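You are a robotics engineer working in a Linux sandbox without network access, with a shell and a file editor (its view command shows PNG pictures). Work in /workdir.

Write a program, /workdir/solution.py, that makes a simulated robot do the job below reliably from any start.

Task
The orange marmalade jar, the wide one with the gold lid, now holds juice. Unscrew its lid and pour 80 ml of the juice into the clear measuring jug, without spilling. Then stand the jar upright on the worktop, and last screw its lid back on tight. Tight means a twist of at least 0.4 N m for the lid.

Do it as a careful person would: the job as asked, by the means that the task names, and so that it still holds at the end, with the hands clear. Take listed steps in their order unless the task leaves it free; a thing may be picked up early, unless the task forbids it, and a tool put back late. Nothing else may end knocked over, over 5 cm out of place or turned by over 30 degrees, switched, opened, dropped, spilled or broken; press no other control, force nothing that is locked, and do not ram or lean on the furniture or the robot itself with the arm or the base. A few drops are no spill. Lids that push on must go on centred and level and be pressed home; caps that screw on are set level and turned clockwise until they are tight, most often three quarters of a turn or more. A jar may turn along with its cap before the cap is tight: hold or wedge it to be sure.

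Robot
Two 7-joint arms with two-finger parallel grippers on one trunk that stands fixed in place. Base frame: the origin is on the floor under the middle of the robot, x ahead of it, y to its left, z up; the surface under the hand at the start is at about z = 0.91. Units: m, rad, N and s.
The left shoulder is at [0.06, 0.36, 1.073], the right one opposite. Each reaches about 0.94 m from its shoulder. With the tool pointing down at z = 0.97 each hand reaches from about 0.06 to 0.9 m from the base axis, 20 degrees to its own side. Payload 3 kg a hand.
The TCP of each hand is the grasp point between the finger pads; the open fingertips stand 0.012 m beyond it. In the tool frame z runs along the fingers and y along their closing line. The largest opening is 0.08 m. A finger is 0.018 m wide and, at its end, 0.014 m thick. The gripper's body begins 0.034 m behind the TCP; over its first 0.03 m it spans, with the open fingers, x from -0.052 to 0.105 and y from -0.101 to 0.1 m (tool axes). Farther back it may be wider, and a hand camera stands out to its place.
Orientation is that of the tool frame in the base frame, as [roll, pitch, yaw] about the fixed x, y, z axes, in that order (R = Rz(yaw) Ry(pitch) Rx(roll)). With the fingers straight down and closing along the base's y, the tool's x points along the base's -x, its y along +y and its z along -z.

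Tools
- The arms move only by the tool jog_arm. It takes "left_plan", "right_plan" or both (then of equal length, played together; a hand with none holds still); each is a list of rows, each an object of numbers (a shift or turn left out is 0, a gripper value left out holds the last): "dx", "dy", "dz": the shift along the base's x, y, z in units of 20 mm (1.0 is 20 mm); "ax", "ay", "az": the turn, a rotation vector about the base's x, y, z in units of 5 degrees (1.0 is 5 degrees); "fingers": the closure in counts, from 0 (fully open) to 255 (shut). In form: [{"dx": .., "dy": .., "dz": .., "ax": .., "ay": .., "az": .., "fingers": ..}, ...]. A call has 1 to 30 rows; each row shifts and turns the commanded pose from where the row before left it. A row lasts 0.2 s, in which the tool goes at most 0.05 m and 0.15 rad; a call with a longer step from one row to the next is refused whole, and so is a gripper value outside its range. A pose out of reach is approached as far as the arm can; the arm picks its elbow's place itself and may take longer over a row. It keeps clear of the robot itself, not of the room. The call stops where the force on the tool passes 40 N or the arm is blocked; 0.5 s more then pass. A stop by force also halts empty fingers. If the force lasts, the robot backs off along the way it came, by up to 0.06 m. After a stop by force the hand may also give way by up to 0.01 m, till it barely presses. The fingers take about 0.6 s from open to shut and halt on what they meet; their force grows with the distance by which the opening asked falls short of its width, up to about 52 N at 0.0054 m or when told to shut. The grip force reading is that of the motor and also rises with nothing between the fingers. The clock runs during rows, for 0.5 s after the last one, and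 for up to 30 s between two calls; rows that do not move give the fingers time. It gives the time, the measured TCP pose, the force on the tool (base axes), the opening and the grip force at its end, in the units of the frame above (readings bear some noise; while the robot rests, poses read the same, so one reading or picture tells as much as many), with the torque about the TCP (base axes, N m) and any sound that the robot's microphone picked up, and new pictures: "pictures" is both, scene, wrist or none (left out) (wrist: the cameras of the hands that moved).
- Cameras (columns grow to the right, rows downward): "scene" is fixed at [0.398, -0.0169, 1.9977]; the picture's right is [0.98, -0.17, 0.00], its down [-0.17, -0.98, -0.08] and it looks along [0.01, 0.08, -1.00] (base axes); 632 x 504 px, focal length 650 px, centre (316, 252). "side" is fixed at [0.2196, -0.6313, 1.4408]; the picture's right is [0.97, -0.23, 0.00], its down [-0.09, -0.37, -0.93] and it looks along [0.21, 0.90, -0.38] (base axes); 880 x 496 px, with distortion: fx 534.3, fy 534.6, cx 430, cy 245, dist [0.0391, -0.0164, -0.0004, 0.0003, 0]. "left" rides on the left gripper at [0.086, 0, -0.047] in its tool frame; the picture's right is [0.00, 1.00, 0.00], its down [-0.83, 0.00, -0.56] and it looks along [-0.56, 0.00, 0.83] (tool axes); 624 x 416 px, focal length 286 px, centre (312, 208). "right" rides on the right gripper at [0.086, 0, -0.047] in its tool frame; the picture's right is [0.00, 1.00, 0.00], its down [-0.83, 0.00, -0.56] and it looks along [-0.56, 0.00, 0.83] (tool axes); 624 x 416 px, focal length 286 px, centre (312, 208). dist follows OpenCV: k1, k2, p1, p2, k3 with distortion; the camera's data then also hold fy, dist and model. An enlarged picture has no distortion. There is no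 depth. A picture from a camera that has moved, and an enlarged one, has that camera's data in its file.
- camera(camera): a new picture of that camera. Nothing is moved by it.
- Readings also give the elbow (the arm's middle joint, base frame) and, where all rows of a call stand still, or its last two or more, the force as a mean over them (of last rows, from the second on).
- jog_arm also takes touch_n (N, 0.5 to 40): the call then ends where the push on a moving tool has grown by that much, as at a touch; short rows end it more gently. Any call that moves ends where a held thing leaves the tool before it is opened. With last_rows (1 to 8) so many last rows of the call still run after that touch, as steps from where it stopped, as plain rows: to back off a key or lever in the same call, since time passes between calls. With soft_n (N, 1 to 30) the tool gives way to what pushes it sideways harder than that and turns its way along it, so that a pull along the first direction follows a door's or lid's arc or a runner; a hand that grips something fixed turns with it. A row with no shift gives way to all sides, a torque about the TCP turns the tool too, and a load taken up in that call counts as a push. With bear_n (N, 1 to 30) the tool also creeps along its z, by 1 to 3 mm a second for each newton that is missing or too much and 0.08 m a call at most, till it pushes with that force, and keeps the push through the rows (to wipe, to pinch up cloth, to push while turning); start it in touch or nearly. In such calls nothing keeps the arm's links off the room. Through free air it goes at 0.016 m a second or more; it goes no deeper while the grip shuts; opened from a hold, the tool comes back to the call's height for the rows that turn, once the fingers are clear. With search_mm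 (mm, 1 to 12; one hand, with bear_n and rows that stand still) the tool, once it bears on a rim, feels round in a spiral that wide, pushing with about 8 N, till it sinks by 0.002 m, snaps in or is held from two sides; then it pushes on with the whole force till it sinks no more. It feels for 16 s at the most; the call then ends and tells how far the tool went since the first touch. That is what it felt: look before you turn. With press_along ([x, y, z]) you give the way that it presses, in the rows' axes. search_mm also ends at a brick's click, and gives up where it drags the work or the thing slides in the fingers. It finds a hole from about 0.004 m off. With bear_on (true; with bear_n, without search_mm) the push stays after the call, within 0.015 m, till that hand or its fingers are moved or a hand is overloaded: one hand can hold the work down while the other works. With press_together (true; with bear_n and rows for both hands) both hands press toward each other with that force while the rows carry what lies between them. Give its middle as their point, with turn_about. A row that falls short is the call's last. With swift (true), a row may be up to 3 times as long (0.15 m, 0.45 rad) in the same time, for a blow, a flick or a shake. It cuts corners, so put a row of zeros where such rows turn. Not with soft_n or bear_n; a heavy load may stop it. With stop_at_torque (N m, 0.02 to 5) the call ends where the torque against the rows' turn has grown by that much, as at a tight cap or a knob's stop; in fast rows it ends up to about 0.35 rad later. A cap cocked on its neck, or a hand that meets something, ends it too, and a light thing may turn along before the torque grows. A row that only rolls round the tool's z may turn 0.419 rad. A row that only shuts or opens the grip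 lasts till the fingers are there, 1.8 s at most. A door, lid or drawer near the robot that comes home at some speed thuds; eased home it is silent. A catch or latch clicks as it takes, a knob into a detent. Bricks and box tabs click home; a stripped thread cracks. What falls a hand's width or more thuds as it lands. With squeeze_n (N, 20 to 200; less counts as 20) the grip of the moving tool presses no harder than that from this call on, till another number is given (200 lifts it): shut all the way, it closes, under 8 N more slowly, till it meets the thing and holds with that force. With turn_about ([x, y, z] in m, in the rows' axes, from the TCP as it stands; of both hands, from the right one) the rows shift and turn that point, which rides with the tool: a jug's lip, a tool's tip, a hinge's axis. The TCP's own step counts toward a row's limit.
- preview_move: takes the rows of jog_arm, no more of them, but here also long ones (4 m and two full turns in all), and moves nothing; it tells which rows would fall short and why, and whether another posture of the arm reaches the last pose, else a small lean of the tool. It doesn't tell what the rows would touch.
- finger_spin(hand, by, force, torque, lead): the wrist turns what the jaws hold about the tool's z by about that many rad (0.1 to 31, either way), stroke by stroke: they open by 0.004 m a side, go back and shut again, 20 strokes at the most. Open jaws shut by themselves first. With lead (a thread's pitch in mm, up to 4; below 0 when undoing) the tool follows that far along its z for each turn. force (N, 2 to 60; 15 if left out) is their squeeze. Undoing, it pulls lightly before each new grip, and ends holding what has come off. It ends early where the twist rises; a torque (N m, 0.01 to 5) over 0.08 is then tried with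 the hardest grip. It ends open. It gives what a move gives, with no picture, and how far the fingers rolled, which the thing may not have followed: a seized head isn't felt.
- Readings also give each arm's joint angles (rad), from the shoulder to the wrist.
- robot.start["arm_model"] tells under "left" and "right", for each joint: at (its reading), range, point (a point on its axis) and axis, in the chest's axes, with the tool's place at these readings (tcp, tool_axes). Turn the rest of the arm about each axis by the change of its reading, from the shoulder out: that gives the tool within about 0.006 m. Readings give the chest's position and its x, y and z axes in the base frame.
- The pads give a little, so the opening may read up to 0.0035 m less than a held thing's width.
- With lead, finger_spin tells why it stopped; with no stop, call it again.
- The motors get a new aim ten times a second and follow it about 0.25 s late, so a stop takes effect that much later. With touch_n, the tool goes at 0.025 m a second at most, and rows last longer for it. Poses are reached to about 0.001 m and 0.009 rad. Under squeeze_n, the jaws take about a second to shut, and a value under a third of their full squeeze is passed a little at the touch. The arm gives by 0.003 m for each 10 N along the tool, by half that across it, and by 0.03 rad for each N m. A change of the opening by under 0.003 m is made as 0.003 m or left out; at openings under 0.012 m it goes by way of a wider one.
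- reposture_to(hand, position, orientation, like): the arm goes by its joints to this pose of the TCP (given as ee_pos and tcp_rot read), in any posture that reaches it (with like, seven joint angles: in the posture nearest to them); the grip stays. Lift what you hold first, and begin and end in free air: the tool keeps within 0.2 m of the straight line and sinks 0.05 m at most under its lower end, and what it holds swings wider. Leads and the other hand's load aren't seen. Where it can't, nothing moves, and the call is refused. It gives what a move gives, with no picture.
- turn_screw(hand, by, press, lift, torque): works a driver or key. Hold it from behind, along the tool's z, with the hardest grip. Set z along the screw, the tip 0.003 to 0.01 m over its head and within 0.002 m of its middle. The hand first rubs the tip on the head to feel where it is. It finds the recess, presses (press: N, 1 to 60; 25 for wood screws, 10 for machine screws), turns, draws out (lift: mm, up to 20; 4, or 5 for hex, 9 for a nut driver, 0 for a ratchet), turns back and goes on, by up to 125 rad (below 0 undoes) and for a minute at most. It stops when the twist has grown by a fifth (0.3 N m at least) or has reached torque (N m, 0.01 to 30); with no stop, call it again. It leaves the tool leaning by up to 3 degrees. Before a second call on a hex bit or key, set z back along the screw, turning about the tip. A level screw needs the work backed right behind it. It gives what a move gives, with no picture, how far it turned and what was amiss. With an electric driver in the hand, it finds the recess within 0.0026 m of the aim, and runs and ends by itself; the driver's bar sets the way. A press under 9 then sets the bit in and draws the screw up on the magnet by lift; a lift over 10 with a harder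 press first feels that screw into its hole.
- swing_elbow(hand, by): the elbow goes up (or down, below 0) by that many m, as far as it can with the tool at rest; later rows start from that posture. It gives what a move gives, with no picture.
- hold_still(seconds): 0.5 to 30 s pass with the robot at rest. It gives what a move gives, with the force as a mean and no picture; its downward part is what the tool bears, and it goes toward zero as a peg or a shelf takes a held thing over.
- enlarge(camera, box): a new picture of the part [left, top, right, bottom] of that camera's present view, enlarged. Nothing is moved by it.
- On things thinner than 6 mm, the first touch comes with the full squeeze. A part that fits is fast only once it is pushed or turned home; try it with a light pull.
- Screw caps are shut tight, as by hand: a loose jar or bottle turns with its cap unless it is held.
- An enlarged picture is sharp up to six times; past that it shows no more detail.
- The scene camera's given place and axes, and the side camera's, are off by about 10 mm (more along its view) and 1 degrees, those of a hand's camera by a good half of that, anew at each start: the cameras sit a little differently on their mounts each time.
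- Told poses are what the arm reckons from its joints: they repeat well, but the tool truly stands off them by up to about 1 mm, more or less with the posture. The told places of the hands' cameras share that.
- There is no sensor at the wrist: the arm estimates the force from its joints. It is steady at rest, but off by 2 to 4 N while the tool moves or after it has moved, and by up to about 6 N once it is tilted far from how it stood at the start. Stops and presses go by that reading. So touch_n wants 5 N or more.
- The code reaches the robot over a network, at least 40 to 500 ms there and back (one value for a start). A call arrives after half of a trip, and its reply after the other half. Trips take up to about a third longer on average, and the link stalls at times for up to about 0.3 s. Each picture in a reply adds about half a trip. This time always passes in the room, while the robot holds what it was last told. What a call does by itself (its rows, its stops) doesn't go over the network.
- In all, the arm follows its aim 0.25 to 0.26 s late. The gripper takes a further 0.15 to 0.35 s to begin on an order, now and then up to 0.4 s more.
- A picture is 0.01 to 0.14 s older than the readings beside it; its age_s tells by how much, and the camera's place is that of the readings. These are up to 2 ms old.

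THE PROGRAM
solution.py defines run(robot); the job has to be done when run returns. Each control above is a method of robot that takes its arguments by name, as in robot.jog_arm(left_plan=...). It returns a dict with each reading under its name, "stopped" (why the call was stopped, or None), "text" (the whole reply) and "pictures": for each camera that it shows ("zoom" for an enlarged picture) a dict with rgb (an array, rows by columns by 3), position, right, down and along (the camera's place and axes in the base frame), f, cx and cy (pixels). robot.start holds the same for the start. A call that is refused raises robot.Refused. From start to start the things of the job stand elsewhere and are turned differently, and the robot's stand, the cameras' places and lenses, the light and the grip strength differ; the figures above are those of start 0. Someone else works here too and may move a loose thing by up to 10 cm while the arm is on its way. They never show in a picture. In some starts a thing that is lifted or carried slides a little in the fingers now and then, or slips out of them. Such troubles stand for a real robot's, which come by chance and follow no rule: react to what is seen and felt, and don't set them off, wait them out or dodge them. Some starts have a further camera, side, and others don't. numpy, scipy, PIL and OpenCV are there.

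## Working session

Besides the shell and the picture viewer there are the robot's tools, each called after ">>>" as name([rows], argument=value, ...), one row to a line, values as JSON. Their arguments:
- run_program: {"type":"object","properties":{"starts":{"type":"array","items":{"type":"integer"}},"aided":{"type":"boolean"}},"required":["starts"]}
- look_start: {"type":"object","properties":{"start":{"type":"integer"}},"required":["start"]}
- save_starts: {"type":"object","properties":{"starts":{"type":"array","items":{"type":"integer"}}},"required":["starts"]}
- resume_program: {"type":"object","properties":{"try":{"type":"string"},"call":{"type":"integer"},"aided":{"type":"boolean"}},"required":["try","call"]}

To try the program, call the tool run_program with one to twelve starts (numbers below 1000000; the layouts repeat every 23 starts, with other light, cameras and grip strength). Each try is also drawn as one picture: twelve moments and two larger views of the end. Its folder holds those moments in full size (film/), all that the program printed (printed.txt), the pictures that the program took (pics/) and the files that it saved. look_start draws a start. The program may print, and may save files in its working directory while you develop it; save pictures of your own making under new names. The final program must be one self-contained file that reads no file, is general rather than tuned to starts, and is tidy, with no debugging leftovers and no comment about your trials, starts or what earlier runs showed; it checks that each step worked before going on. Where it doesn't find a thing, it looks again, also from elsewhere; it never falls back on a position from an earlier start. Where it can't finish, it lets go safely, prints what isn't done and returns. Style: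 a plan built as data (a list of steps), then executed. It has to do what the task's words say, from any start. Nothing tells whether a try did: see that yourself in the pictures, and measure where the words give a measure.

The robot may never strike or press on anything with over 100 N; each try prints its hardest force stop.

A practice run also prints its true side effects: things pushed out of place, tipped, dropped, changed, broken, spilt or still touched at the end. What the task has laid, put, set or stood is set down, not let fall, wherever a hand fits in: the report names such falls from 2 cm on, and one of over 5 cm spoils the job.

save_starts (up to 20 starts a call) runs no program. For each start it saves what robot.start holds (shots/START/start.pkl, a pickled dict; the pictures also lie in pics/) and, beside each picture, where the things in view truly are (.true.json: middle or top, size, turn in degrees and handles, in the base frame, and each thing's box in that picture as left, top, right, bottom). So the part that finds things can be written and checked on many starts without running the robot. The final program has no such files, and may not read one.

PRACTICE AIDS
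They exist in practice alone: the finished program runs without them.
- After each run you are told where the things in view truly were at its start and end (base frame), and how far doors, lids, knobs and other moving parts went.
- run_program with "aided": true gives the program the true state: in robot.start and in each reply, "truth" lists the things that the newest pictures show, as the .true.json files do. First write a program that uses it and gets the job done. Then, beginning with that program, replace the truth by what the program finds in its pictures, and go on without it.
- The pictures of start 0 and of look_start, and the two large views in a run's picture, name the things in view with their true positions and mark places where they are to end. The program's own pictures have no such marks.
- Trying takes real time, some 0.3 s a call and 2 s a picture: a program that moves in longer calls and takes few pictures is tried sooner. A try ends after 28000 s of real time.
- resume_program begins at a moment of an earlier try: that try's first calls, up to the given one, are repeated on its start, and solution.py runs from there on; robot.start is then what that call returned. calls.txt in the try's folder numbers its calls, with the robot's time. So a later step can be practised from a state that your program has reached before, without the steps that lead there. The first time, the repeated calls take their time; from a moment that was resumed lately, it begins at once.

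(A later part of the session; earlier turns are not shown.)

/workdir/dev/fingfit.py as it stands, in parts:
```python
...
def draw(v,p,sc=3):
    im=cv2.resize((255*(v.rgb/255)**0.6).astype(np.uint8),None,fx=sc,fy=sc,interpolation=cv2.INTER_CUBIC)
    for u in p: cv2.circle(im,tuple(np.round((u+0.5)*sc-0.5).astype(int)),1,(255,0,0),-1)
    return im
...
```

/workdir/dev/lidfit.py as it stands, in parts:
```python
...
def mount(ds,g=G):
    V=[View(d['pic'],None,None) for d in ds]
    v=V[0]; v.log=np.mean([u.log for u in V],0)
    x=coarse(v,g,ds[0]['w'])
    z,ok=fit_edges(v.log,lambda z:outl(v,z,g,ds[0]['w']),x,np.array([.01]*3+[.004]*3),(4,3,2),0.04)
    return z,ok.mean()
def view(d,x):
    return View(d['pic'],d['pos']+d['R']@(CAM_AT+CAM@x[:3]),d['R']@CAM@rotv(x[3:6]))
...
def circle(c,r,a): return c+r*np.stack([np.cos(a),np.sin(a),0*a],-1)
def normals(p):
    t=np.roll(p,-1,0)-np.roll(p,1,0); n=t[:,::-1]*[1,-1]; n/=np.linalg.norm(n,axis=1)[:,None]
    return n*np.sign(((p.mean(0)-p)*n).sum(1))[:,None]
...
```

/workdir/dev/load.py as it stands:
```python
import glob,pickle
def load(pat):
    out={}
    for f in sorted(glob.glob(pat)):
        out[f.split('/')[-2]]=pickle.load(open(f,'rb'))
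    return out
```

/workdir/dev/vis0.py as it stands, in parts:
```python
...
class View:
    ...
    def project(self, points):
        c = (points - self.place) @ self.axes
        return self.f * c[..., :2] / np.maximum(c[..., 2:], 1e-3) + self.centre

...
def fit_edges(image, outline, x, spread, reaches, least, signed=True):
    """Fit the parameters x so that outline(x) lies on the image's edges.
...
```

View /tmp/m.png

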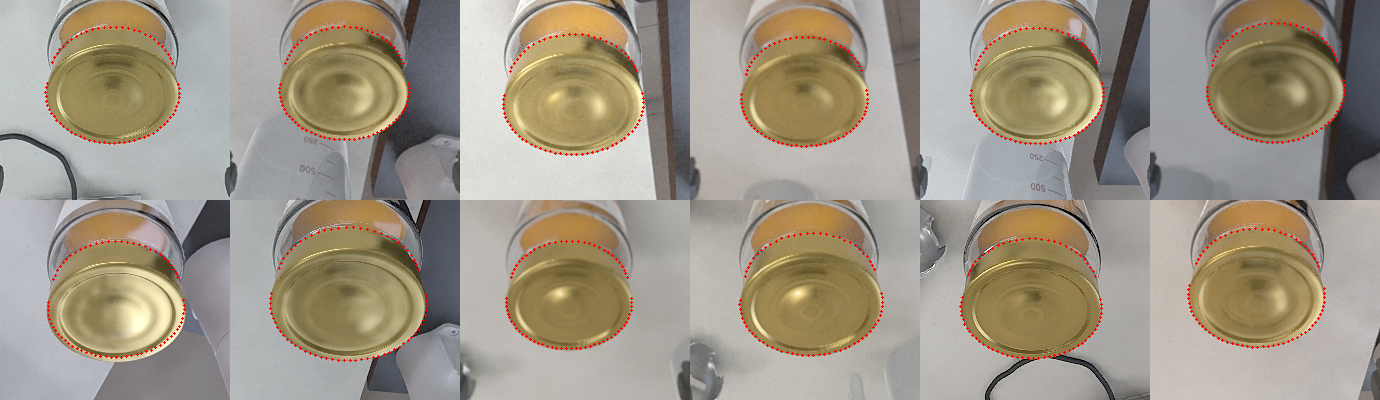

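```bash
cd /workdir/dev; cat > lidfit2.py <<'E'
exec(open('lidfit.py').read().split("if __name__")[0])
np.set_printoptions(precision=2,suppress=True,linewidth=170)
def goldness(rgb):
    r,g,b=np.moveaxis(rgb,2,0)
    return ((g-b)/(g+b+10)).astype(np.float32)
def lo(v,c,r,r2):
    top=v.project(circle(c-[0,0,0.0012],r,A)); n=normals(top)
    low=v.project(circle(c-[0,0,0.0138],r2,A))
    out=((low-top)*n).sum(1)<0
    return np.where(out[:,None],low,top),n
R=[]
for k,ds in load('../runs/010_*/data.pkl').items():
    ds=[d for d in ds if d['hand']=='right']
    x,ok=mount(ds); T=np.array([t for t in ds[-1]['truth'] if 'marm' in t['name']][0]['centre']); T[2]=1.0163
    line=[]
    for d in ds[1:]:
        v=view(d,x)
        z,o=fit_edges(goldness(v.rgb),lambda z:lo(v,T+[z[0],z[1],0],z[2],z[2]+0.0008),[0,0,0.0296],np.array([.02,.02,0.003]),(5,3,2),0.02)
        e=np.r_[z[:2],0]*1000; e=d['R'].T@e if d['tag']!='survey' else e
        line+=[*e[:2],z[2]*1000]
    R.append(line)
R=np.array(R); print(R,np.median(R,0),R.std(0),sep='\n')
E
python3 lidfit2.py
```

```text
Traceback (most recent call last):
  File "/workdir/dev/lidfit2.py", line 1, in <module>
    exec(open('lidfit.py').read().split("if __name__")[0])
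    ~~~~^^^^^^^^^^^^^^^^^^^^^^^^^^^^^^^^^^^^^^^^^^^^^^^^^^
  File "<string>", line 1
    exec(open('fingfit.py').read().split("
                                         ^
SyntaxError: unterminated string literal (detected at line 1)
```

```bash
cd /workdir; ls; ls dev runs; cat dev/base.py; cat dev/kin.py; cat dev/vis0.py
```

```text
dev
pics
runs
shots
solution.py
start0
summ.py
dev:
ba.py
base.py
e1.py
e2.py
e3.py
e4.py
e5.py
e6.py
fingfit.py
kin.py
lidfit.py
lidfit2.py
load.py
map.py
mont.py
t_ik.py
vis0.py
x13.npy

runs:
003_start0
004_start0
005_start0
006_start0
007_start0
008_start0
009_start13
010_start1
010_start11
010_start13
010_start14
010_start18
010_start19
010_start2
010_start21
010_start22
010_start5
010_start7
010_start9
import warnings; warnings.simplefilter("ignore")
import math, pickle
import numpy as np
import cv2
from scipy.spatial.transform import Rotation as Rot

def rpy(R): return Rot.from_matrix(R).as_euler('xyz').tolist()
def mat(r): return Rot.from_euler('xyz', r).as_matrix()
def rotv(v): return Rot.from_rotvec(v).as_matrix()
def Rz(a): return rotv([0,0,a])
def Ry(a): return rotv([0,a,0])
def side_R(yaw, pitch=0.0):
    # tool z horizontal along yaw, pitched down by pitch; tool x up
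    B=np.array([[0,0,1],[0,-1,0],[1,0,0.]])
    return Rz(yaw)@Ry(pitch)@B
def down_R(yaw): return side_R(yaw+math.pi, math.pi/2)

class Bot:
    def __init__(s, robot):
        s.r=robot; s.last=robot.start
    def pos(s,h): return np.array(s.last[h+'_ee_pos'])
    def R(s,h): return mat(s.last[h+'_tcp_rot'])
    def q(s,h): return np.array(s.last[h+'_joint angles'])
    def call(s,name,**k):
        o=getattr(s.r,name)(**k)
        if 'left_ee_pos' in o and 'right_ee_pos' in o: s.last=o
        else: s.last={**s.last,**o}
        return o
    def rows(s,h,p,R,step=0.04,astep=0.12,p0=None,R0=None,n=None):
        p0=s.pos(h) if p0 is None else p0; R0=s.R(h) if R0 is None else R0
        d=np.array(p)-p0; w=Rot.from_matrix(R@R0.T).as_rotvec()
        n=n or max(1,math.ceil(np.linalg.norm(d)/step),math.ceil(np.linalg.norm(w)/astep))
        d=d/n/0.02; w=np.degrees(w)/n/5
        return [dict(dx=d[0],dy=d[1],dz=d[2],ax=w[0],ay=w[1],az=w[2]) for _ in range(n)]
    def go(s,h,p,R=None,step=0.04,astep=0.12,**k):
        R=s.R(h) if R is None else R
        rows=s.rows(h,p,R,step,astep)
        while rows:
            o=s.call('jog_arm',**{h+'_plan':rows[:30]},**k); rows=rows[30:]
            if o['stopped']: break
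        e=np.linalg.norm(s.pos(h)-p); a=np.linalg.norm(Rot.from_matrix(R@s.R(h).T).as_rotvec())
        print('go',h,np.round(p,4),'err %.4f %.3f'%(e,a),'stop',o['stopped'],'q',s.q(h),'F',s.last[h+'_ft_force'],s.last[h+'_ft_torque'])
        return o
    def grip(s,h,c,**k):
        o=s.call('jog_arm',**{h+'_plan':[dict(fingers=c)]},**k)
        print('grip',h,c,s.last[h+'_grip_width'],s.last[h+'_grasp_force'],'F',s.last[h+'_ft_force'],s.last[h+'_ft_torque'],o['stopped'])
        return o
    def pic(s,c,box=None):
        if box is None: return s.r.camera(camera=c)['pictures'][c]
        return s.r.enlarge(camera=c,box=box)['pictures']['zoom']
CAM=Rot.from_matrix(np.array([[0,1,0],[-0.827,0,-0.562],[-0.562,0,0.827]]).T).as_matrix()
def look_R(along, down_hint):
    a=np.array(along,float); a/=np.linalg.norm(a)
    d=np.array(down_hint,float); d-=a*(d@a); d/=np.linalg.norm(d)
    r=np.cross(d,a)
    return np.array([r,d,a]).T@CAM.T
class Chain:
    """An arm's kinematics, from the model that the robot gives."""

    def __init__(self, start, hand):
        m = start['arm_model'][hand]
        axes, origin = np.array(start['chest axes']).T, np.array(start['chest position'])
        self.at = np.array(m['at'])
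        self.lo, self.hi = np.array(m['range']).T
        self.point = np.array(m['point']) @ axes.T + origin
        self.axis = np.array(m['axis']) @ axes.T
        self.axis /= np.linalg.norm(self.axis, axis=1)[:, None]
        self.tcp = axes @ m['tcp'] + origin
        self.tool = Rot.from_matrix(axes @ np.array(m['tool_axes']).T).as_matrix()
        self.cross = np.array([np.cross(np.eye(3), a) for a in self.axis])

    def forward(self, q):
        """Tool places, tool axes, joint points and joint axes for the postures q (n x 7)."""
        n = len(q)
        R, t = np.tile(np.eye(3), (n, 1, 1)), np.zeros((n, 3))
        points, axes = np.empty((n, 7, 3)), np.empty((n, 7, 3))
        for j, K in enumerate(self.cross):
            points[:, j], axes[:, j] = R @ self.point[j] + t, R @ self.axis[j]
            a = (q[:, j] - self.at[j])[:, None, None]
            R = R @ (np.eye(3) + np.sin(a) * K + (1 - np.cos(a)) * (K @ K))
            t = points[:, j] - R @ self.point[j]
        return R @ self.tcp + t, R @ self.tool, points, axes

    def solve(self, q, p, R, rounds=40):
        """The postures nearest to q that put the tool at p, R; and which of them do."""
        q = np.array(q, float)
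        for _ in range(rounds):
            tp, tR, points, axes = self.forward(q)
            miss = np.hstack([p - tp, 0.3 * Rot.from_matrix(R @ tR.transpose(0, 2, 1)).as_rotvec()])
            size = np.linalg.norm(miss, axis=1)
            if size.max() < 3e-4:
                break
            J = np.concatenate([np.cross(axes, tp[:, None] - points), 0.3 * axes], 2)
            miss *= np.minimum(1, 0.1 / (size + 1e-9))[:, None]
            pull = np.linalg.solve(J.transpose(0, 2, 1) @ J + 2e-4 * np.eye(6), miss[..., None])
            q = np.clip(q + (J @ pull)[..., 0], self.lo, self.hi)
        return q, size < 2e-3

    def margin(self, q):
        return np.minimum(q - self.lo, self.hi - q).min(axis=-1)
from scipy.optimize import least_squares

class View:
    """A picture with the place and axes (right, down, along) of its camera."""

    def __init__(self, picture, place, axes):
        self.rgb = picture['rgb'].astype(np.float32)
        self.f, self.centre = picture['f'], np.array([picture['cx'], picture['cy']]) - 0.5
        self.place, self.axes = place, axes
        self.log = np.log(self.rgb.mean(axis=2) + 8)

    def project(self, points):
        c = (points - self.place) @ self.axes
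        return self.f * c[..., :2] / np.maximum(c[..., 2:], 1e-3) + self.centre

    def ray(self, pixels):
        flat = (pixels - self.centre) / self.f
        return np.concatenate([flat, np.ones_like(flat[..., :1])], -1) @ self.axes.T


def sample(image, pixels, outside=0.0):
    """Values of an image at (n x m) pixel places."""
    return cv2.remap(image, np.clip(pixels, -1e4, 1e4).astype(np.float32), None, cv2.INTER_LINEAR,
                     borderValue=(outside,) * 3)


def fit_edges(image, outline, x, spread, reaches, least, signed=True):
    """Fit the parameters x so that outline(x) lies on the image's edges.

    outline(x) gives pixels and, for each, the normal along which the image gets brighter.
    spread is how far x may stray. Returns x and the share of the outline that found an edge."""
    x, prior = np.array(x, float), np.array(x, float)
    smooth = cv2.GaussianBlur(image, (0, 0), 0.8)
    for reach in reaches:
        pixels, normals = outline(x)
        steps = np.arange(-reach - 1, reach + 1.1, 0.5)
        line = sample(smooth, pixels[:, None] + steps[:, None] * normals[:, None], np.nan)
        slope = np.nan_to_num(line[:, 2:] - line[:, :-2])
        slope, steps = slope if signed else abs(slope), steps[1:-1]
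        best = (slope * (1 - 0.5 * (steps / (reach + 1)) ** 2))[:, 1:-1].argmax(axis=1) + 1
        a, b, c = (slope[np.arange(len(best)), best + k] for k in (-1, 0, 1))
        shift = steps[best] + 0.25 * np.clip((c - a) / np.maximum(2 * b - a - c, 1e-9), -2, 2)
        seen = b > least
        edges = pixels + shift[:, None] * normals

        def miss(v):
            return ((outline(v)[0] - edges) * normals).sum(axis=1)

        def cost(v):
            soft = 0.25 * reach
            e = miss(v)[seen]
            return np.r_[np.sign(e) * soft * np.sqrt(np.log1p((e / soft) ** 2)), (v - prior) / spread]

        x = least_squares(cost, x, x_scale=spread, max_nfev=15).x
    return x, seen & (abs(miss(x)) < 0.5 * reach)
```

```bash
cd /workdir/dev; for f in fingfit.py lidfit.py lidfit2.py load.py mont.py e3.py e4.py e6.py; do echo "#### $f"; cat $f; done
```

```text
#### fingfit.py
exec(open('base.py').read()); exec(open('vis0.py').read())
import json,glob
CAM_AT=np.array([0.086,0,-0.0473])
def pad_lines(g,w):
    a,zt,zb,yo,yi,yo2=g
    L=[((a,0.002,zt),(a,yo-0.002,zt),(0,0,1)),
       ((a,yo,zt-0.003),(a,yo,zb+0.004),(0,1,0)),
       ((a-0.002,yo2,zb),(-a+0.003,yo2,zb),(0,1,0)),
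       ((-a,yo-0.002,zb),(-a,0.002,zb),(-1,0,0)),
       ((-a,yi,zb+0.001),(-a,yi,zb+0.007),(0,-1,0))]
    s=np.linspace(0,1,8)[:,None]
    P=np.vstack([np.array(p)+s*(np.array(q)-p) for p,q,_ in L])+[0,w/2,0]
    T=np.repeat([np.array(q)-p for p,q,_ in L],8,0); O=np.repeat([o for *_,o in L],8,0)
    both=lambda v:np.vstack([v,v*[1,-1,1]])
    return both(P),both(T),both(O)
def outl(v,x,g,w):
    v.place=CAM_AT+CAM@x[:3]; v.axes=CAM@rotv(x[3:6])
    P,T,O=pad_lines(g,w); p=v.project(P); t=v.project(P+0.01*T)-p; n=t[:,::-1]*[1,-1]; n/=np.linalg.norm(n,axis=1)[:,None]
    n*=np.sign(((v.project(P+1e-4*O)-p)*n).sum(1))[:,None]
    return p,n
def coarse(v,g,w):
    p,n=outl(v,np.zeros(6),g,w); P=pad_lines(g,w)[0]
    G=cv2.GaussianBlur(v.log,(0,0),1.8); G=np.dstack(np.gradient(G)[::-1])
    a=np.arange(-0.016,0.0161,0.001); X=np.stack(np.meshgrid(a[3:-3],a[3:-3],a),-1).reshape(-1,3)
    px=v.project(P[None]-(X@CAM.T)[:,None])
    s=np.clip((sample(G,px)*n).sum(-1),-0.03,0.08).mean(1)
    return np.r_[X[s.argmax()],0,0,0]
def draw(v,p,sc=3):
    im=cv2.resize((255*(v.rgb/255)**0.6).astype(np.uint8),None,fx=sc,fy=sc,interpolation=cv2.INTER_CUBIC)
    for u in p: cv2.circle(im,tuple(np.round((u+0.5)*sc-0.5).astype(int)),1,(255,0,0),-1)
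    return im
if __name__=='__main__':
    D=[d for d in pickle.load(open('../runs/009_start13/cal13.pkl','rb')) if d['tag'].startswith('fing')]
    g=np.array([0.009,0.012,-0.006,0.0105,0.0005,0.0098])
    V=[View(d['pic'],None,None) for d in D]
    x=coarse(V[0],g,0.08); print(x)
    use=[1,2,3,5,7]
    big=np.vstack([V[i].log for i in use])
    def ol(z):
        gg=np.r_[z[6],0.012,z[7:]]; ps=[];ns=[]
        for k,i in enumerate(use):
            p,n=outl(V[i],z[:6],gg,D[i]['w'])
            bad=(p[:,0]<5)|(p[:,0]>619)|(p[:,1]<15)|(p[:,1]>400)
            p=p+[0,416*k]; p[bad]=-100; ps.append(p); ns.append(n)
        return np.vstack(ps),np.vstack(ns)
    z=np.r_[x,g[0],g[2:]]
    for it in range(3): z,ok=fit_edges(big,ol,z,np.array([.05]*3+[.1]*3+[.01]*5),(10,6,3,2),0.05); print(np.round(z*1000,2),ok.sum())
    p,_=ol(z); class_=V[0]; class_.rgb=np.vstack([V[i].rgb for i in use]); im=draw(class_,p,1)
    cv2.imwrite('/tmp/m.png',np.vstack([np.hstack([im[416:832],im[832:1248]]),np.hstack([im[:416],im[1248:1664]])])[...,::-1])
#### lidfit.py
exec(open('fingfit.py').read().split("if __name__")[0]); exec(open('load.py').read())
G=np.array([0.00866,0.012,-0.00354,0.00926,-0.00011,0.00802])
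def mount(ds,g=G):
    V=[View(d['pic'],None,None) for d in ds]
    v=V[0]; v.log=np.mean([u.log for u in V],0)
    x=coarse(v,g,ds[0]['w'])
    z,ok=fit_edges(v.log,lambda z:outl(v,z,g,ds[0]['w']),x,np.array([.01]*3+[.004]*3),(4,3,2),0.04)
    return z,ok.mean()
def view(d,x):
    return View(d['pic'],d['pos']+d['R']@(CAM_AT+CAM@x[:3]),d['R']@CAM@rotv(x[3:6]))
def goldness(rgb):
    r,g,b=np.moveaxis(rgb,2,0)
    return ((g-b)/(g+b+10)).astype(np.float32)
def circle(c,r,a): return c+r*np.stack([np.cos(a),np.sin(a),0*a],-1)
def normals(p):
    t=np.roll(p,-1,0)-np.roll(p,1,0); n=t[:,::-1]*[1,-1]; n/=np.linalg.norm(n,axis=1)[:,None]
    return n*np.sign(((p.mean(0)-p)*n).sum(1))[:,None]
A=np.linspace(0,2*np.pi,72,endpoint=False)
def lid_outline(v,c,r=0.0302):
    top=v.project(circle(c-[0,0,0.0012],r,A)); n=normals(top)
    low=v.project(circle(c-[0,0,0.0138],r+0.0003,A))
    out=((low-top)*n).sum(1)<0
    return np.where(out[:,None],low,top),n
if __name__=='__main__':
    X=[]
    for s in range(40):
        st=pickle.load(open(f'../shots/{s}/start.pkl','rb'))
        for h in ('left','right'):
            z,ok=mount([dict(pic=st['pictures'][h],w=st[h+'_grip_width'])]); X.append(np.r_[z*1000,ok])
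    X=np.array(X); np.set_printoptions(precision=2,suppress=True,linewidth=150)
    print(X.mean(0),X.std(0),X.min(0),X.max(0),sep='\n')
    ims=[]
    for k,ds in load('../runs/010_*/data.pkl').items():
        ds=[d for d in ds if d['hand']=='right']
        x,ok=mount(ds); T=np.array([t for t in ds[-1]['truth'] if 'marm' in t['name']][0]['centre']); T[2]=1.016
        line=[]
        for d in ds[1:]:
            v=view(d,x)
            c,o=fit_edges(goldness(v.rgb),lambda c:lid_outline(v,c),T,np.array([.02]*3),(8,5,3,2),0.02)
            e=(c-T)*1000; e=d['R'].T@e if d['tag']!='survey' else e
            line.append('%s %.2f'%(np.round(e,1),o.mean()))
            if len(ims)<12 and d is ds[-1]:
                p=lid_outline(v,c)[0]; ims.append(draw(v,p,1)[150:350,200:430])
        print(k[4:],np.round(x*1000,1),'%.2f'%ok,*line)
    cv2.imwrite('/tmp/m.png',np.vstack([np.hstack(ims[:6]),np.hstack(ims[6:])])[...,::-1])
#### lidfit2.py
exec(open('lidfit.py').read().split("if __name__")[0])
np.set_printoptions(precision=2,suppress=True,linewidth=170)
def goldness(rgb):
    r,g,b=np.moveaxis(rgb,2,0)
    return ((g-b)/(g+b+10)).astype(np.float32)
def lo(v,c,r,r2):
    top=v.project(circle(c-[0,0,0.0012],r,A)); n=normals(top)
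    low=v.project(circle(c-[0,0,0.0138],r2,A))
    out=((low-top)*n).sum(1)<0
    return np.where(out[:,None],low,top),n
R=[]
for k,ds in load('../runs/010_*/data.pkl').items():
    ds=[d for d in ds if d['hand']=='right']
    x,ok=mount(ds); T=np.array([t for t in ds[-1]['truth'] if 'marm' in t['name']][0]['centre']); T[2]=1.0163
    line=[]
    for d in ds[1:]:
        v=view(d,x)
        z,o=fit_edges(goldness(v.rgb),lambda z:lo(v,T+[z[0],z[1],0],z[2],z[2]+0.0008),[0,0,0.0296],np.array([.02,.02,0.003]),(5,3,2),0.02)
        e=np.r_[z[:2],0]*1000; e=d['R'].T@e if d['tag']!='survey' else e
        line+=[*e[:2],z[2]*1000]
    R.append(line)
R=np.array(R); print(R,np.median(R,0),R.std(0),sep='\n')
#### load.py
import glob,pickle
def load(pat):
    out={}
    for f in sorted(glob.glob(pat)):
        out[f.split('/')[-2]]=pickle.load(open(f,'rb'))
    return out
#### mont.py
import sys
from PIL import Image, ImageDraw
def mont(files,out,cols=3,w=600):
    ims=[]
    for f in files:
        im=Image.open(f).convert('RGB'); im=im.resize((w,int(w*im.height/im.width)),Image.LANCZOS)
        ImageDraw.Draw(im).text((4,4),'/'.join(f.split('/')[-3:]),fill=(255,0,0)); ims.append(im)
    h=max(i.height for i in ims); rows=(len(ims)+cols-1)//cols
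    M=Image.new('RGB',(w*cols,h*rows))
    for i,im in enumerate(ims): M.paste(im,((i%cols)*w,(i//cols)*h))
    M.save(out)
if __name__=='__main__':
    mont(sys.argv[3:],'/tmp/m.png',int(sys.argv[1]),int(sys.argv[2]))
#### e3.py
def tr(b,name,size=None):
    for t in b.last.get('truth',[]):
        if t['name']==name and (size is None or abs(t['size'][0]-size)<0.004): return t
def show(b,tag):
    o=b.r.camera(camera='side')
    for t in o['truth']:
        if 'marm' in t['name'] or (t['name']=='lid' and t['size'][0]>0.05): print('  ',tag,{k:v for k,v in t.items() if k!='size'})
def run(robot):
    b=Bot(robot)
    J=np.array(tr(b,'orange marmalade jar')['centre']); J[2]=0.91
    yaw=math.radians(10)
    RL=side_R(yaw); d=RL[:,2]
    b.go('right',[0.45,-0.3,1.3])
    G=J+[0,0,0.058]-0.004*d
    L=Chain(robot.start,'left')
    q,ok=L.solve([[1.3,0.4,0.0,2.0,-1.55,1.4,-0.6]],G-0.08*d+[0,0,0.2],RL); print(q,ok)
    b.call('reposture_to',hand='left',position=(G-0.08*d+[0,0,0.2]).tolist(),orientation=rpy(RL),like=q[0].tolist()); print(b.q('left'))
    b.go('left',G-0.08*d+[0,0,0.03],RL,step=0.02)
    b.go('left',G-0.07*d,RL,step=0.01)
    b.pic('left')
    b.go('left',G,RL,step=0.01)
    b.go('left',G,RL,step=0.01)
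    b.grip('left',255)
    assert b.last['left_grip_width']>0.06
    b.pic('left'); show(b,'held')
    y0=yaw
    T=J+[0,0,0.106]
    b.go('right',T+[0,0,0.12],down_R(y0-0.7))
    b.pic('right')
    b.go('right',T+[0,0,0.03],down_R(y0-0.7),step=0.02)
    b.go('right',T,down_R(y0-0.7),step=0.01)
    b.go('right',T,down_R(y0-0.7),step=0.01)
    for k in range(6):
        b.grip('right',255)
        if k==0: b.pic('right')
        for j in range(8 if k==0 else 2):
            n=1 if k==0 else 4
            o=b.call('jog_arm',right_plan=[dict(az=1,dz=0.002)]*(2*n))
            print(k,j,o['stopped'],b.pos('right'),'%.1f'%np.degrees(o['right_tcp_rot'][2]),o['right_ft_force'],o['right_ft_torque'],o['left_ft_torque'],o['right_grip_width'])
        z=b.pos('right')[2]
        o=b.call('jog_arm',right_plan=[dict(dz=0.05)]*3)
        print('pull',b.pos('right'),o['right_ft_force'],o['left_ft_force'],o['right_grip_width'])
        show(b,k); lid_off=False
        o=b.call('jog_arm',right_plan=[dict(dz=-0.05)]*3)
        if k==5 or lid_off: break
        b.grip('right',20)
        b.go('right',[T[0],T[1],z],down_R(y0-0.7))
    b.go('right',b.pos('right')+[0,0,0.03],step=0.005,touch_n=10)
    b.pic('left'); b.pic('right'); show(b,'end')
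#### e4.py
def look_R(along, down_hint):
    a=np.array(along,float); a/=np.linalg.norm(a)
    d=np.array(down_hint,float); d-=a*(d@a); d/=np.linalg.norm(d)
    r=np.cross(d,a)
    C=Rot.from_matrix(np.array([[0,1,0],[-0.827,0,-0.562],[-0.562,0,0.827]]).T).as_matrix()
    return np.array([r,d,a]).T@C.T
def run(robot):
    b=Bot(robot)
    print(robot.start.keys())
    b.go('right',b.pos('right')+[0,0,0.12])
    b.go('right',[0.45,-0.33,1.25],down_R(0))
    b.pic('left'); b.pic('left',[190,200,434,416])
    b.go('left',b.pos('left')+[0,0,0.17],step=0.015)
    b.pic('left')
    U=np.array([0.439,0.301,0.91])-0.0*np.array([-.707,.707,0])
    U[:2]=[0.439+0.019*0.707,0.301-0.019*0.707]
    yaw=math.radians(70); d=side_R(yaw)[:,2]
    lip=np.array([0.045,0,0.032])
    def pose(th,back,h):
        R=side_R(yaw,math.radians(th)); return U+[0,0,0.145+h]-back*d-R@lip,R
    p,R=pose(0,0.10,0.13); b.go('left',p,R,step=0.015,astep=0.05); b.pic('left')
    p,R=pose(30,0.03,0.10); b.go('left',p,R,step=0.01,astep=0.04); b.pic('left')
    for th,h in ((45,0.06),(55,0.045),(60,0.04),(65,0.035),(70,0.03),(75,0.03),(80,0.03)):
        p,R=pose(th,0.02,h); b.go('left',p,R,step=0.005,astep=0.015)
        o=robot.camera(camera='left')
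        o2=robot.hold_still(seconds=3)
        o=robot.camera(camera='left')
        print(th,o2['left_ft_force'],o2['left_ft_torque'],[t for t in o['truth'] if 'jar' in t['name'] or 'jug' in t['name']], o2['text'][-200:] if th==80 else '')
    b.pic('side')
    p,R=pose(45,0.02,0.06); b.go('left',p,R,step=0.01,astep=0.05)
    p,R=pose(0,0.10,0.13); b.go('left',p,R,step=0.01,astep=0.05); b.pic('left')
    b.pic('side',[370,220,490,330])
#### e6.py
def run(robot):
    b=Bot(robot); out=[]
    def shot(tag,h,box=None,o=None):
        o=o or robot.camera(camera=h); out.append(dict(tag=tag,hand=h,pic=o['pictures'][h],pos=b.pos(h),R=b.R(h),w=b.last[h+'_grip_width'],truth=o['truth']))
    for h in ('left','right'): shot('start',h,o=robot.start)
    R=side_R(math.pi,math.radians(76))
    rows={h:b.rows(h,np.array([0.29,y,1.42])-R@[0.086,0,-0.047],R,n=12) for h,y in (('left',0.27),('right',-0.09))}
    o=b.call('jog_arm',left_plan=rows['left'],right_plan=rows['right'],pictures='wrist')
    for h in ('left','right'): shot('survey',h,o=o); print(b.pos(h),b.q(h),o['stopped'])
    J=np.array([t for t in o['truth']+robot.start['truth'] if 'marm' in t['name']][0]['centre'])
    b.go('left',[0.35,0.5,1.35])
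    yaw=math.atan2(J[1]+0.36,J[0]-0.06)
    for dy in (-0.7,0.7):
        b.go('right',[J[0],J[1],1.2],down_R(yaw+dy)); 
        if dy<0: shot('high','right')
        b.go('right',[J[0],J[1],1.06],down_R(yaw+dy)); shot('hover','right')
    pickle.dump(out,open('data.pkl','wb'))
```

```bash
cd /workdir/dev; python3 - <<'E'
import re
s=open('fingfit.py').read().split("\nif __name__")[0]
open('fing.py','w').write(s+"\n")
t=open('lidfit.py').read().split("\nif __name__")[0].split("\n",1)[1]
open('lid0.py','w').write("exec(open('fing.py').read()); exec(open('load.py').read())\n"+t+"\n")
u=open('lidfit2.py').read().split("\n",1)[1]
open('lidfit2.py','w').write("exec(open('lid0.py').read())\n"+u)
E
python3 lidfit2.py
```

```text
[[ 7.24  1.45 24.19 -2.26 -0.24 27.32  0.66 -0.46 28.76  1.41 -0.22 28.63]
 [-0.34 -0.03 29.3  -1.19 -0.26 27.73  2.09 -0.49 28.59  2.16  0.64 28.69]
 [-1.5   0.38 26.96 -0.37  1.72 27.66  1.32  0.05 28.63  1.44  0.01 28.48]
 [-1.7  -0.45 26.76  0.19  0.42 27.2   1.77 -0.27 28.37  1.45 -0.41 28.35]
 [-3.98 -5.07 29.71  0.07 -0.62 27.8   1.68 -0.04 28.48  1.32 -0.22 28.66]
 [-1.29  3.56 29.17  0.29  1.94 27.74  2.56 -0.21 28.2   0.76 -0.11 28.48]
 [ 2.64 -3.   28.15 -2.31 -0.21 27.44  0.82 -0.04 28.52  0.47  0.08 28.82]
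 [ 0.26 -2.51 30.27 -1.71  0.23 27.78  1.8   0.4  28.45  1.37  0.43 28.73]
 [-0.12  2.17 26.85 -0.59 -0.1  28.11  0.9  -0.27 28.55  1.62 -0.57 28.21]
 [ 0.79  3.17 26.79 -2.95 -0.45 27.82  0.73 -0.1  28.82  0.63  0.02 28.58]
 [-0.57  3.79 26.63 -0.9   0.83 27.88  1.07  0.66 28.95  0.2   0.3  28.92]
 [ 0.63 -2.47 29.77  3.5  -0.62 29.98  1.05 -0.05 28.63  0.68  0.07 28.7 ]]
[-0.23  0.17 27.56 -0.75 -0.15 27.76  1.19 -0.08 28.57  1.34  0.02 28.64]
[2.63 2.76 1.73 1.62 0.83 0.68 0.58 0.32 0.19 0.55 0.33 0.19]
```

View /workdir/start0/pics/000_side.png

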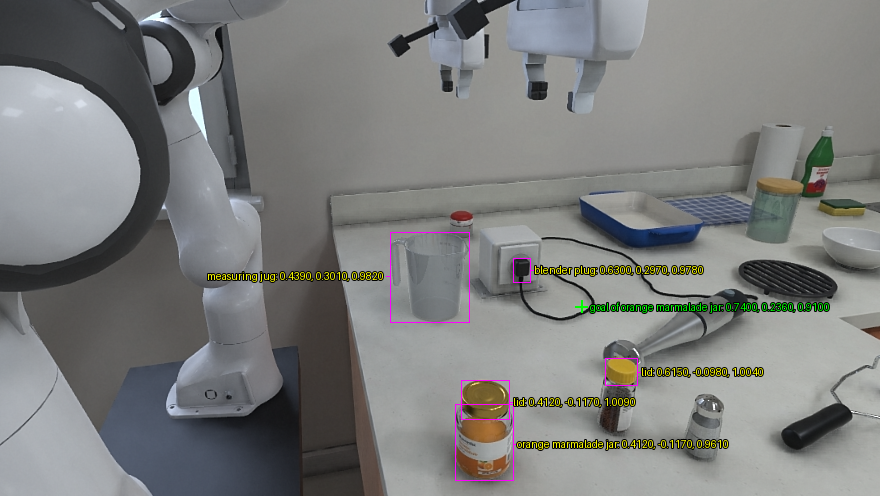

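```bash
cd /workdir/dev; cat > t1.py <<'E'
exec(open('lid0.py').read())
ims=[]
for k,ds in list(load('../runs/010_*/data.pkl').items())[:6]:
    ds=[d for d in ds if d['hand']=='right']
    x,ok=mount(ds); T=np.array([t for t in ds[-1]['truth'] if 'marm' in t['name']][0]['centre']); T[2]=1.016
    d=ds[-1]; v=view(d,x)
    p=np.vstack([v.project(circle(T,0.0305,A)),v.project(circle(T-[0,0,0.014],0.0305,A))[::2]])
    c=v.project(T).astype(int)
    ims.append(draw(v,p,3)[max(0,3*c[1]-240):,3*c[0]-260:3*c[0]+260][:520])
    print([t for t in ds[-1]['truth'] if 'marm' in t['name'] or t['name']=='lid'] if len(ims)==1 else '')
ims=[np.pad(i,((0,520-i.shape[0]),(0,0),(0,0))) for i in ims]
cv2.imwrite('/tmp/m.png',np.vstack([np.hstack(ims[:3]),np.hstack(ims[3:])])[...,::-1])
E
python3 t1.py
```

```text
[{'name': 'orange marmalade jar', 'centre': [0.511, 0.06, 0.961], 'size': [0.072, 0.072, 0.103], 'yaw': -52.0, 'tilt': 0, 'foot_top_z': [0.91, 1.013]}, {'name': 'lid', 'centre': [0.511, 0.06, 1.009], 'size': [0.061, 0.061, 0.014], 'yaw': -52.0, 'tilt': 0, 'foot_top_z': [1.002, 1.016]}, {'name': 'lid', 'centre': [0.565, -0.089, 1.004], 'size': [0.039, 0.039, 0.018], 'yaw': 110.0, 'tilt': 0, 'foot_top_z': [0.995, 1.013]}]
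```

View /tmp/m.png

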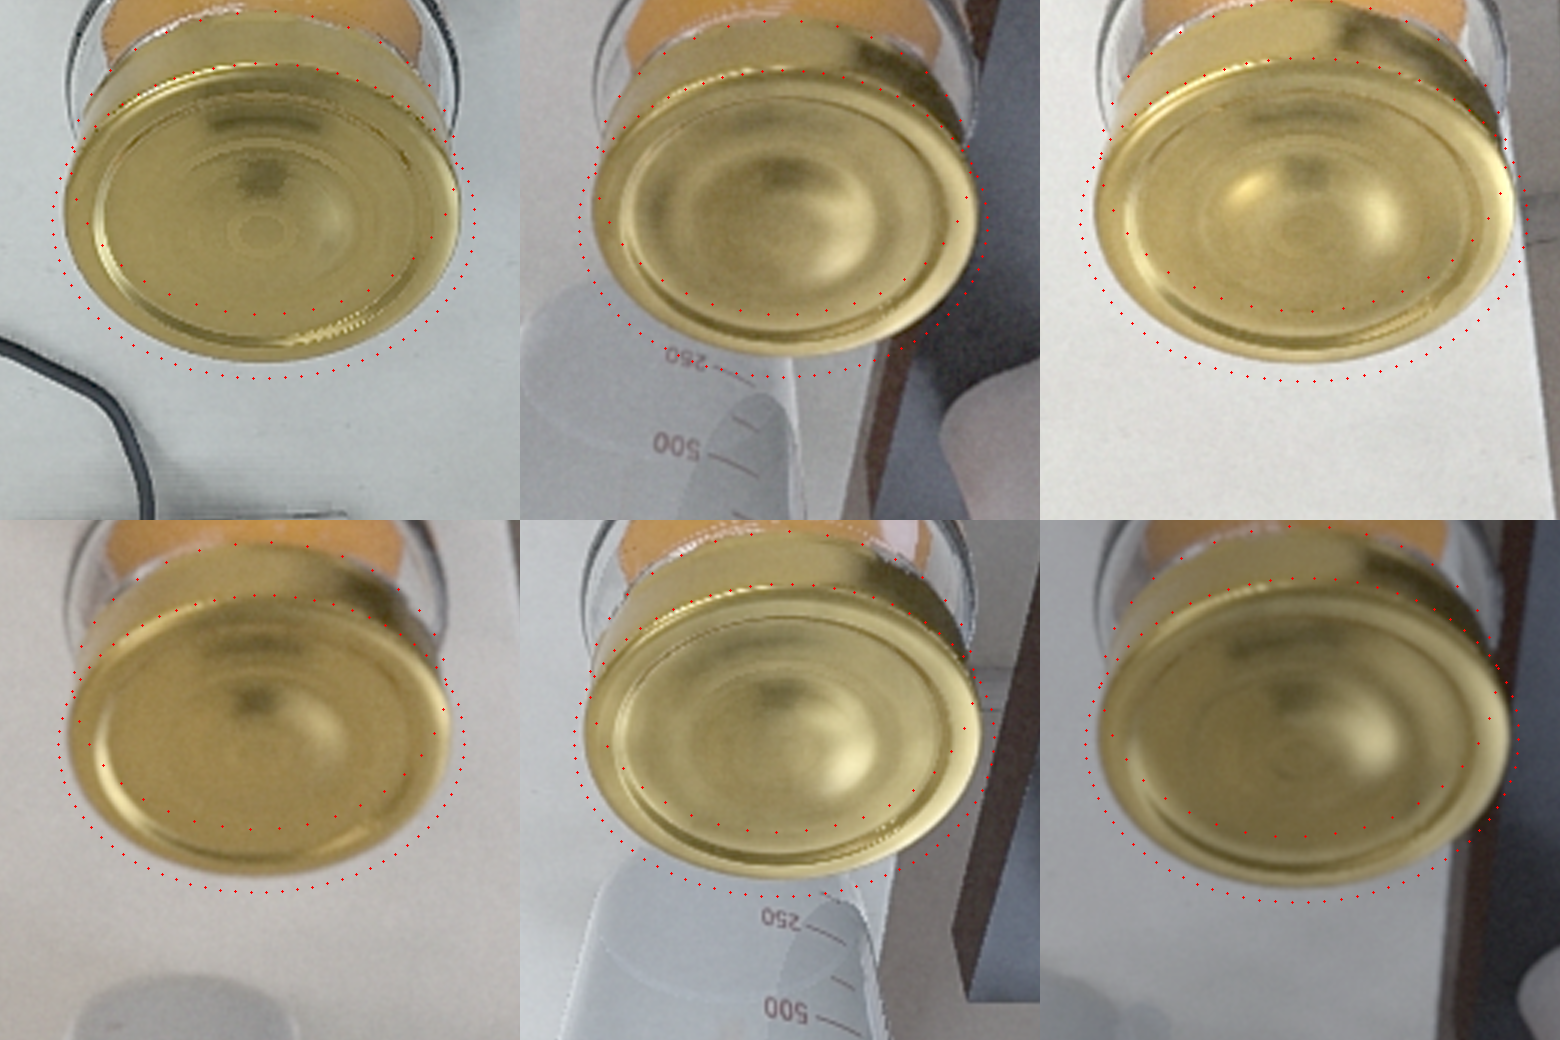

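```bash
cd /workdir/dev; cat > t2.py <<'E'
exec(open('lid0.py').read())
np.set_printoptions(precision=2,suppress=True,linewidth=170)
def gold(rgb):
    return (rgb[...,1]-rgb[...,2])/60
def hull(v,c,rings,n=72):
    a=np.linspace(0,2*np.pi,n,endpoint=False)
    P=np.array([v.project(circle(c+[0,0,z],r,a)) for r,z in rings])
    N=normals(P[0]); k=(P*N).sum(-1).argmin(0)
    return P[k,np.arange(n)],N
D=[]
for k,ds in load('../runs/010_*/data.pkl').items():
    ds=[d for d in ds if d['hand']=='right']
    x,ok=mount(ds); T=np.array([t for t in ds[-1]['truth'] if 'marm' in t['name']][0]['centre']); T[2]=1.016
    D.append([(view(d,x),T,d) for d in ds[1:]])
for r1,z1,r2 in ((0.0292,-0.002,0.0303),(0.0295,-0.003,0.0303),(0.0298,-0.0035,0.0303)):
  R=[]
  for ds in D:
    line=[]
    for v,T,d in ds:
        z,o=fit_edges(gold(v.rgb),lambda z:hull(v,T+[z[0],z[1],0],[(r1+z[2],z1),(r2+z[2],-0.0138)]),[0,0,0.],np.array([.02,.02,0.003]),(6,3,2),0.03)
        e=np.r_[z[:2],0]*1000; e=d['R'].T@e if d['tag']!='survey' else e
        line+=[*e[:2],z[2]*1000]
    R.append(line)
  R=np.array(R); print(r1,z1,np.median(R,0),R.std(0),sep='\n')
st=pickle.load(open('../shots/0/start.pkl','rb'))
np.set_printoptions(precision=3)
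for h in ('left',):
    for k,v in st['arm_model'][h].items(): print(k,np.array(v).tolist())
E
python3 t2.py
```

```text
0.0292
-0.002
[-0.06  0.17 -0.37 -1.7   0.06 -1.67  0.23  0.01 -0.3   0.31 -0.01 -0.2 ]
[2.08 2.15 1.49 1.05 0.92 0.97 0.56 0.33 0.16 0.56 0.25 0.16]
0.0295
-0.003
[-0.17  0.12 -0.39 -1.77 -0.01 -1.58 -0.34  0.01 -0.07 -0.26 -0.06  0.07]
[2.11 2.1  1.46 1.06 0.89 0.96 0.56 0.33 0.18 0.61 0.28 0.16]
0.0298
-0.0035
[-0.19  0.08 -0.46 -1.91 -0.01 -1.64 -0.51 -0.01 -0.   -0.41 -0.13  0.19]
[2.1  2.14 1.45 0.98 0.82 0.14 0.59 0.34 0.2  0.64 0.31 0.16]
at [0.12217, -0.32289, 0.09146, 1.69681, 0.0295, 1.76645, 0.21433]
range [[-2.86234, 2.86234], [-1.72788, 1.72788], [-2.86234, 2.86234], [0.10472, 3.03687], [-2.86234, 2.86234], [-0.57596, 3.12414], [-3.64774, 2.07694]]
point [[0.06, 0.36, 0.0], [0.06, 0.36, 0.0], [-0.0395, 0.3722, 0.2997], [0.0369, 0.3553, 0.3257], [0.3888, 0.2761, 0.4812], [0.3888, 0.2761, 0.4812], [0.4747, 0.2573, 0.3742]]
axis [[0.0, 0.0, -1.0], [0.1219, 0.9925, 0.0], [0.3149, -0.0387, -0.9483], [0.2072, 0.9779, 0.029], [-0.9585, 0.2089, -0.1942], [0.2129, 0.9771, 0.0], [0.0002, 0.0, 1.0]]
slides [False, False, False, False, False, False, False]
tcp [0.4747, 0.2573, 0.2742]
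tool_axes [[-1.0, 0.0003, 0.0002], [0.0003, 1.0, 0.0], [-0.0002, 0.0, -1.0]]
```

```bash
cd /workdir/dev; cat > t3.py <<'E'
exec(open('t2.py').read().split("for r1,z1")[0])
ims=[]
for j in (0,1):
  for ds in D[:6]:
    v,T,d=ds[j]
    p=hull(v,T,[(0.0295,-0.003),(0.0303,-0.0138)],36)[0]
    c=v.project(T).astype(int); sc=(5,3)[j]
    im=np.pad(draw(v,p,sc),((200,200),(200,200),(0,0)))
    ims.append(im[sc*c[1]+50:sc*c[1]+350,sc*c[0]+70:sc*c[0]+330]); print(c)
cv2.imwrite('/tmp/m.png',np.vstack([np.hstack(ims[:6]),np.hstack(ims[6:])])[...,::-1])
E
python3 t3.py | tr '\n' ' '
```

```text
[406 251] [337  90] [228  89] [276 177] [361 133] [283  90] [313 138] [314 138] [310 141] [312 143] [313 139] [317 136] 
```

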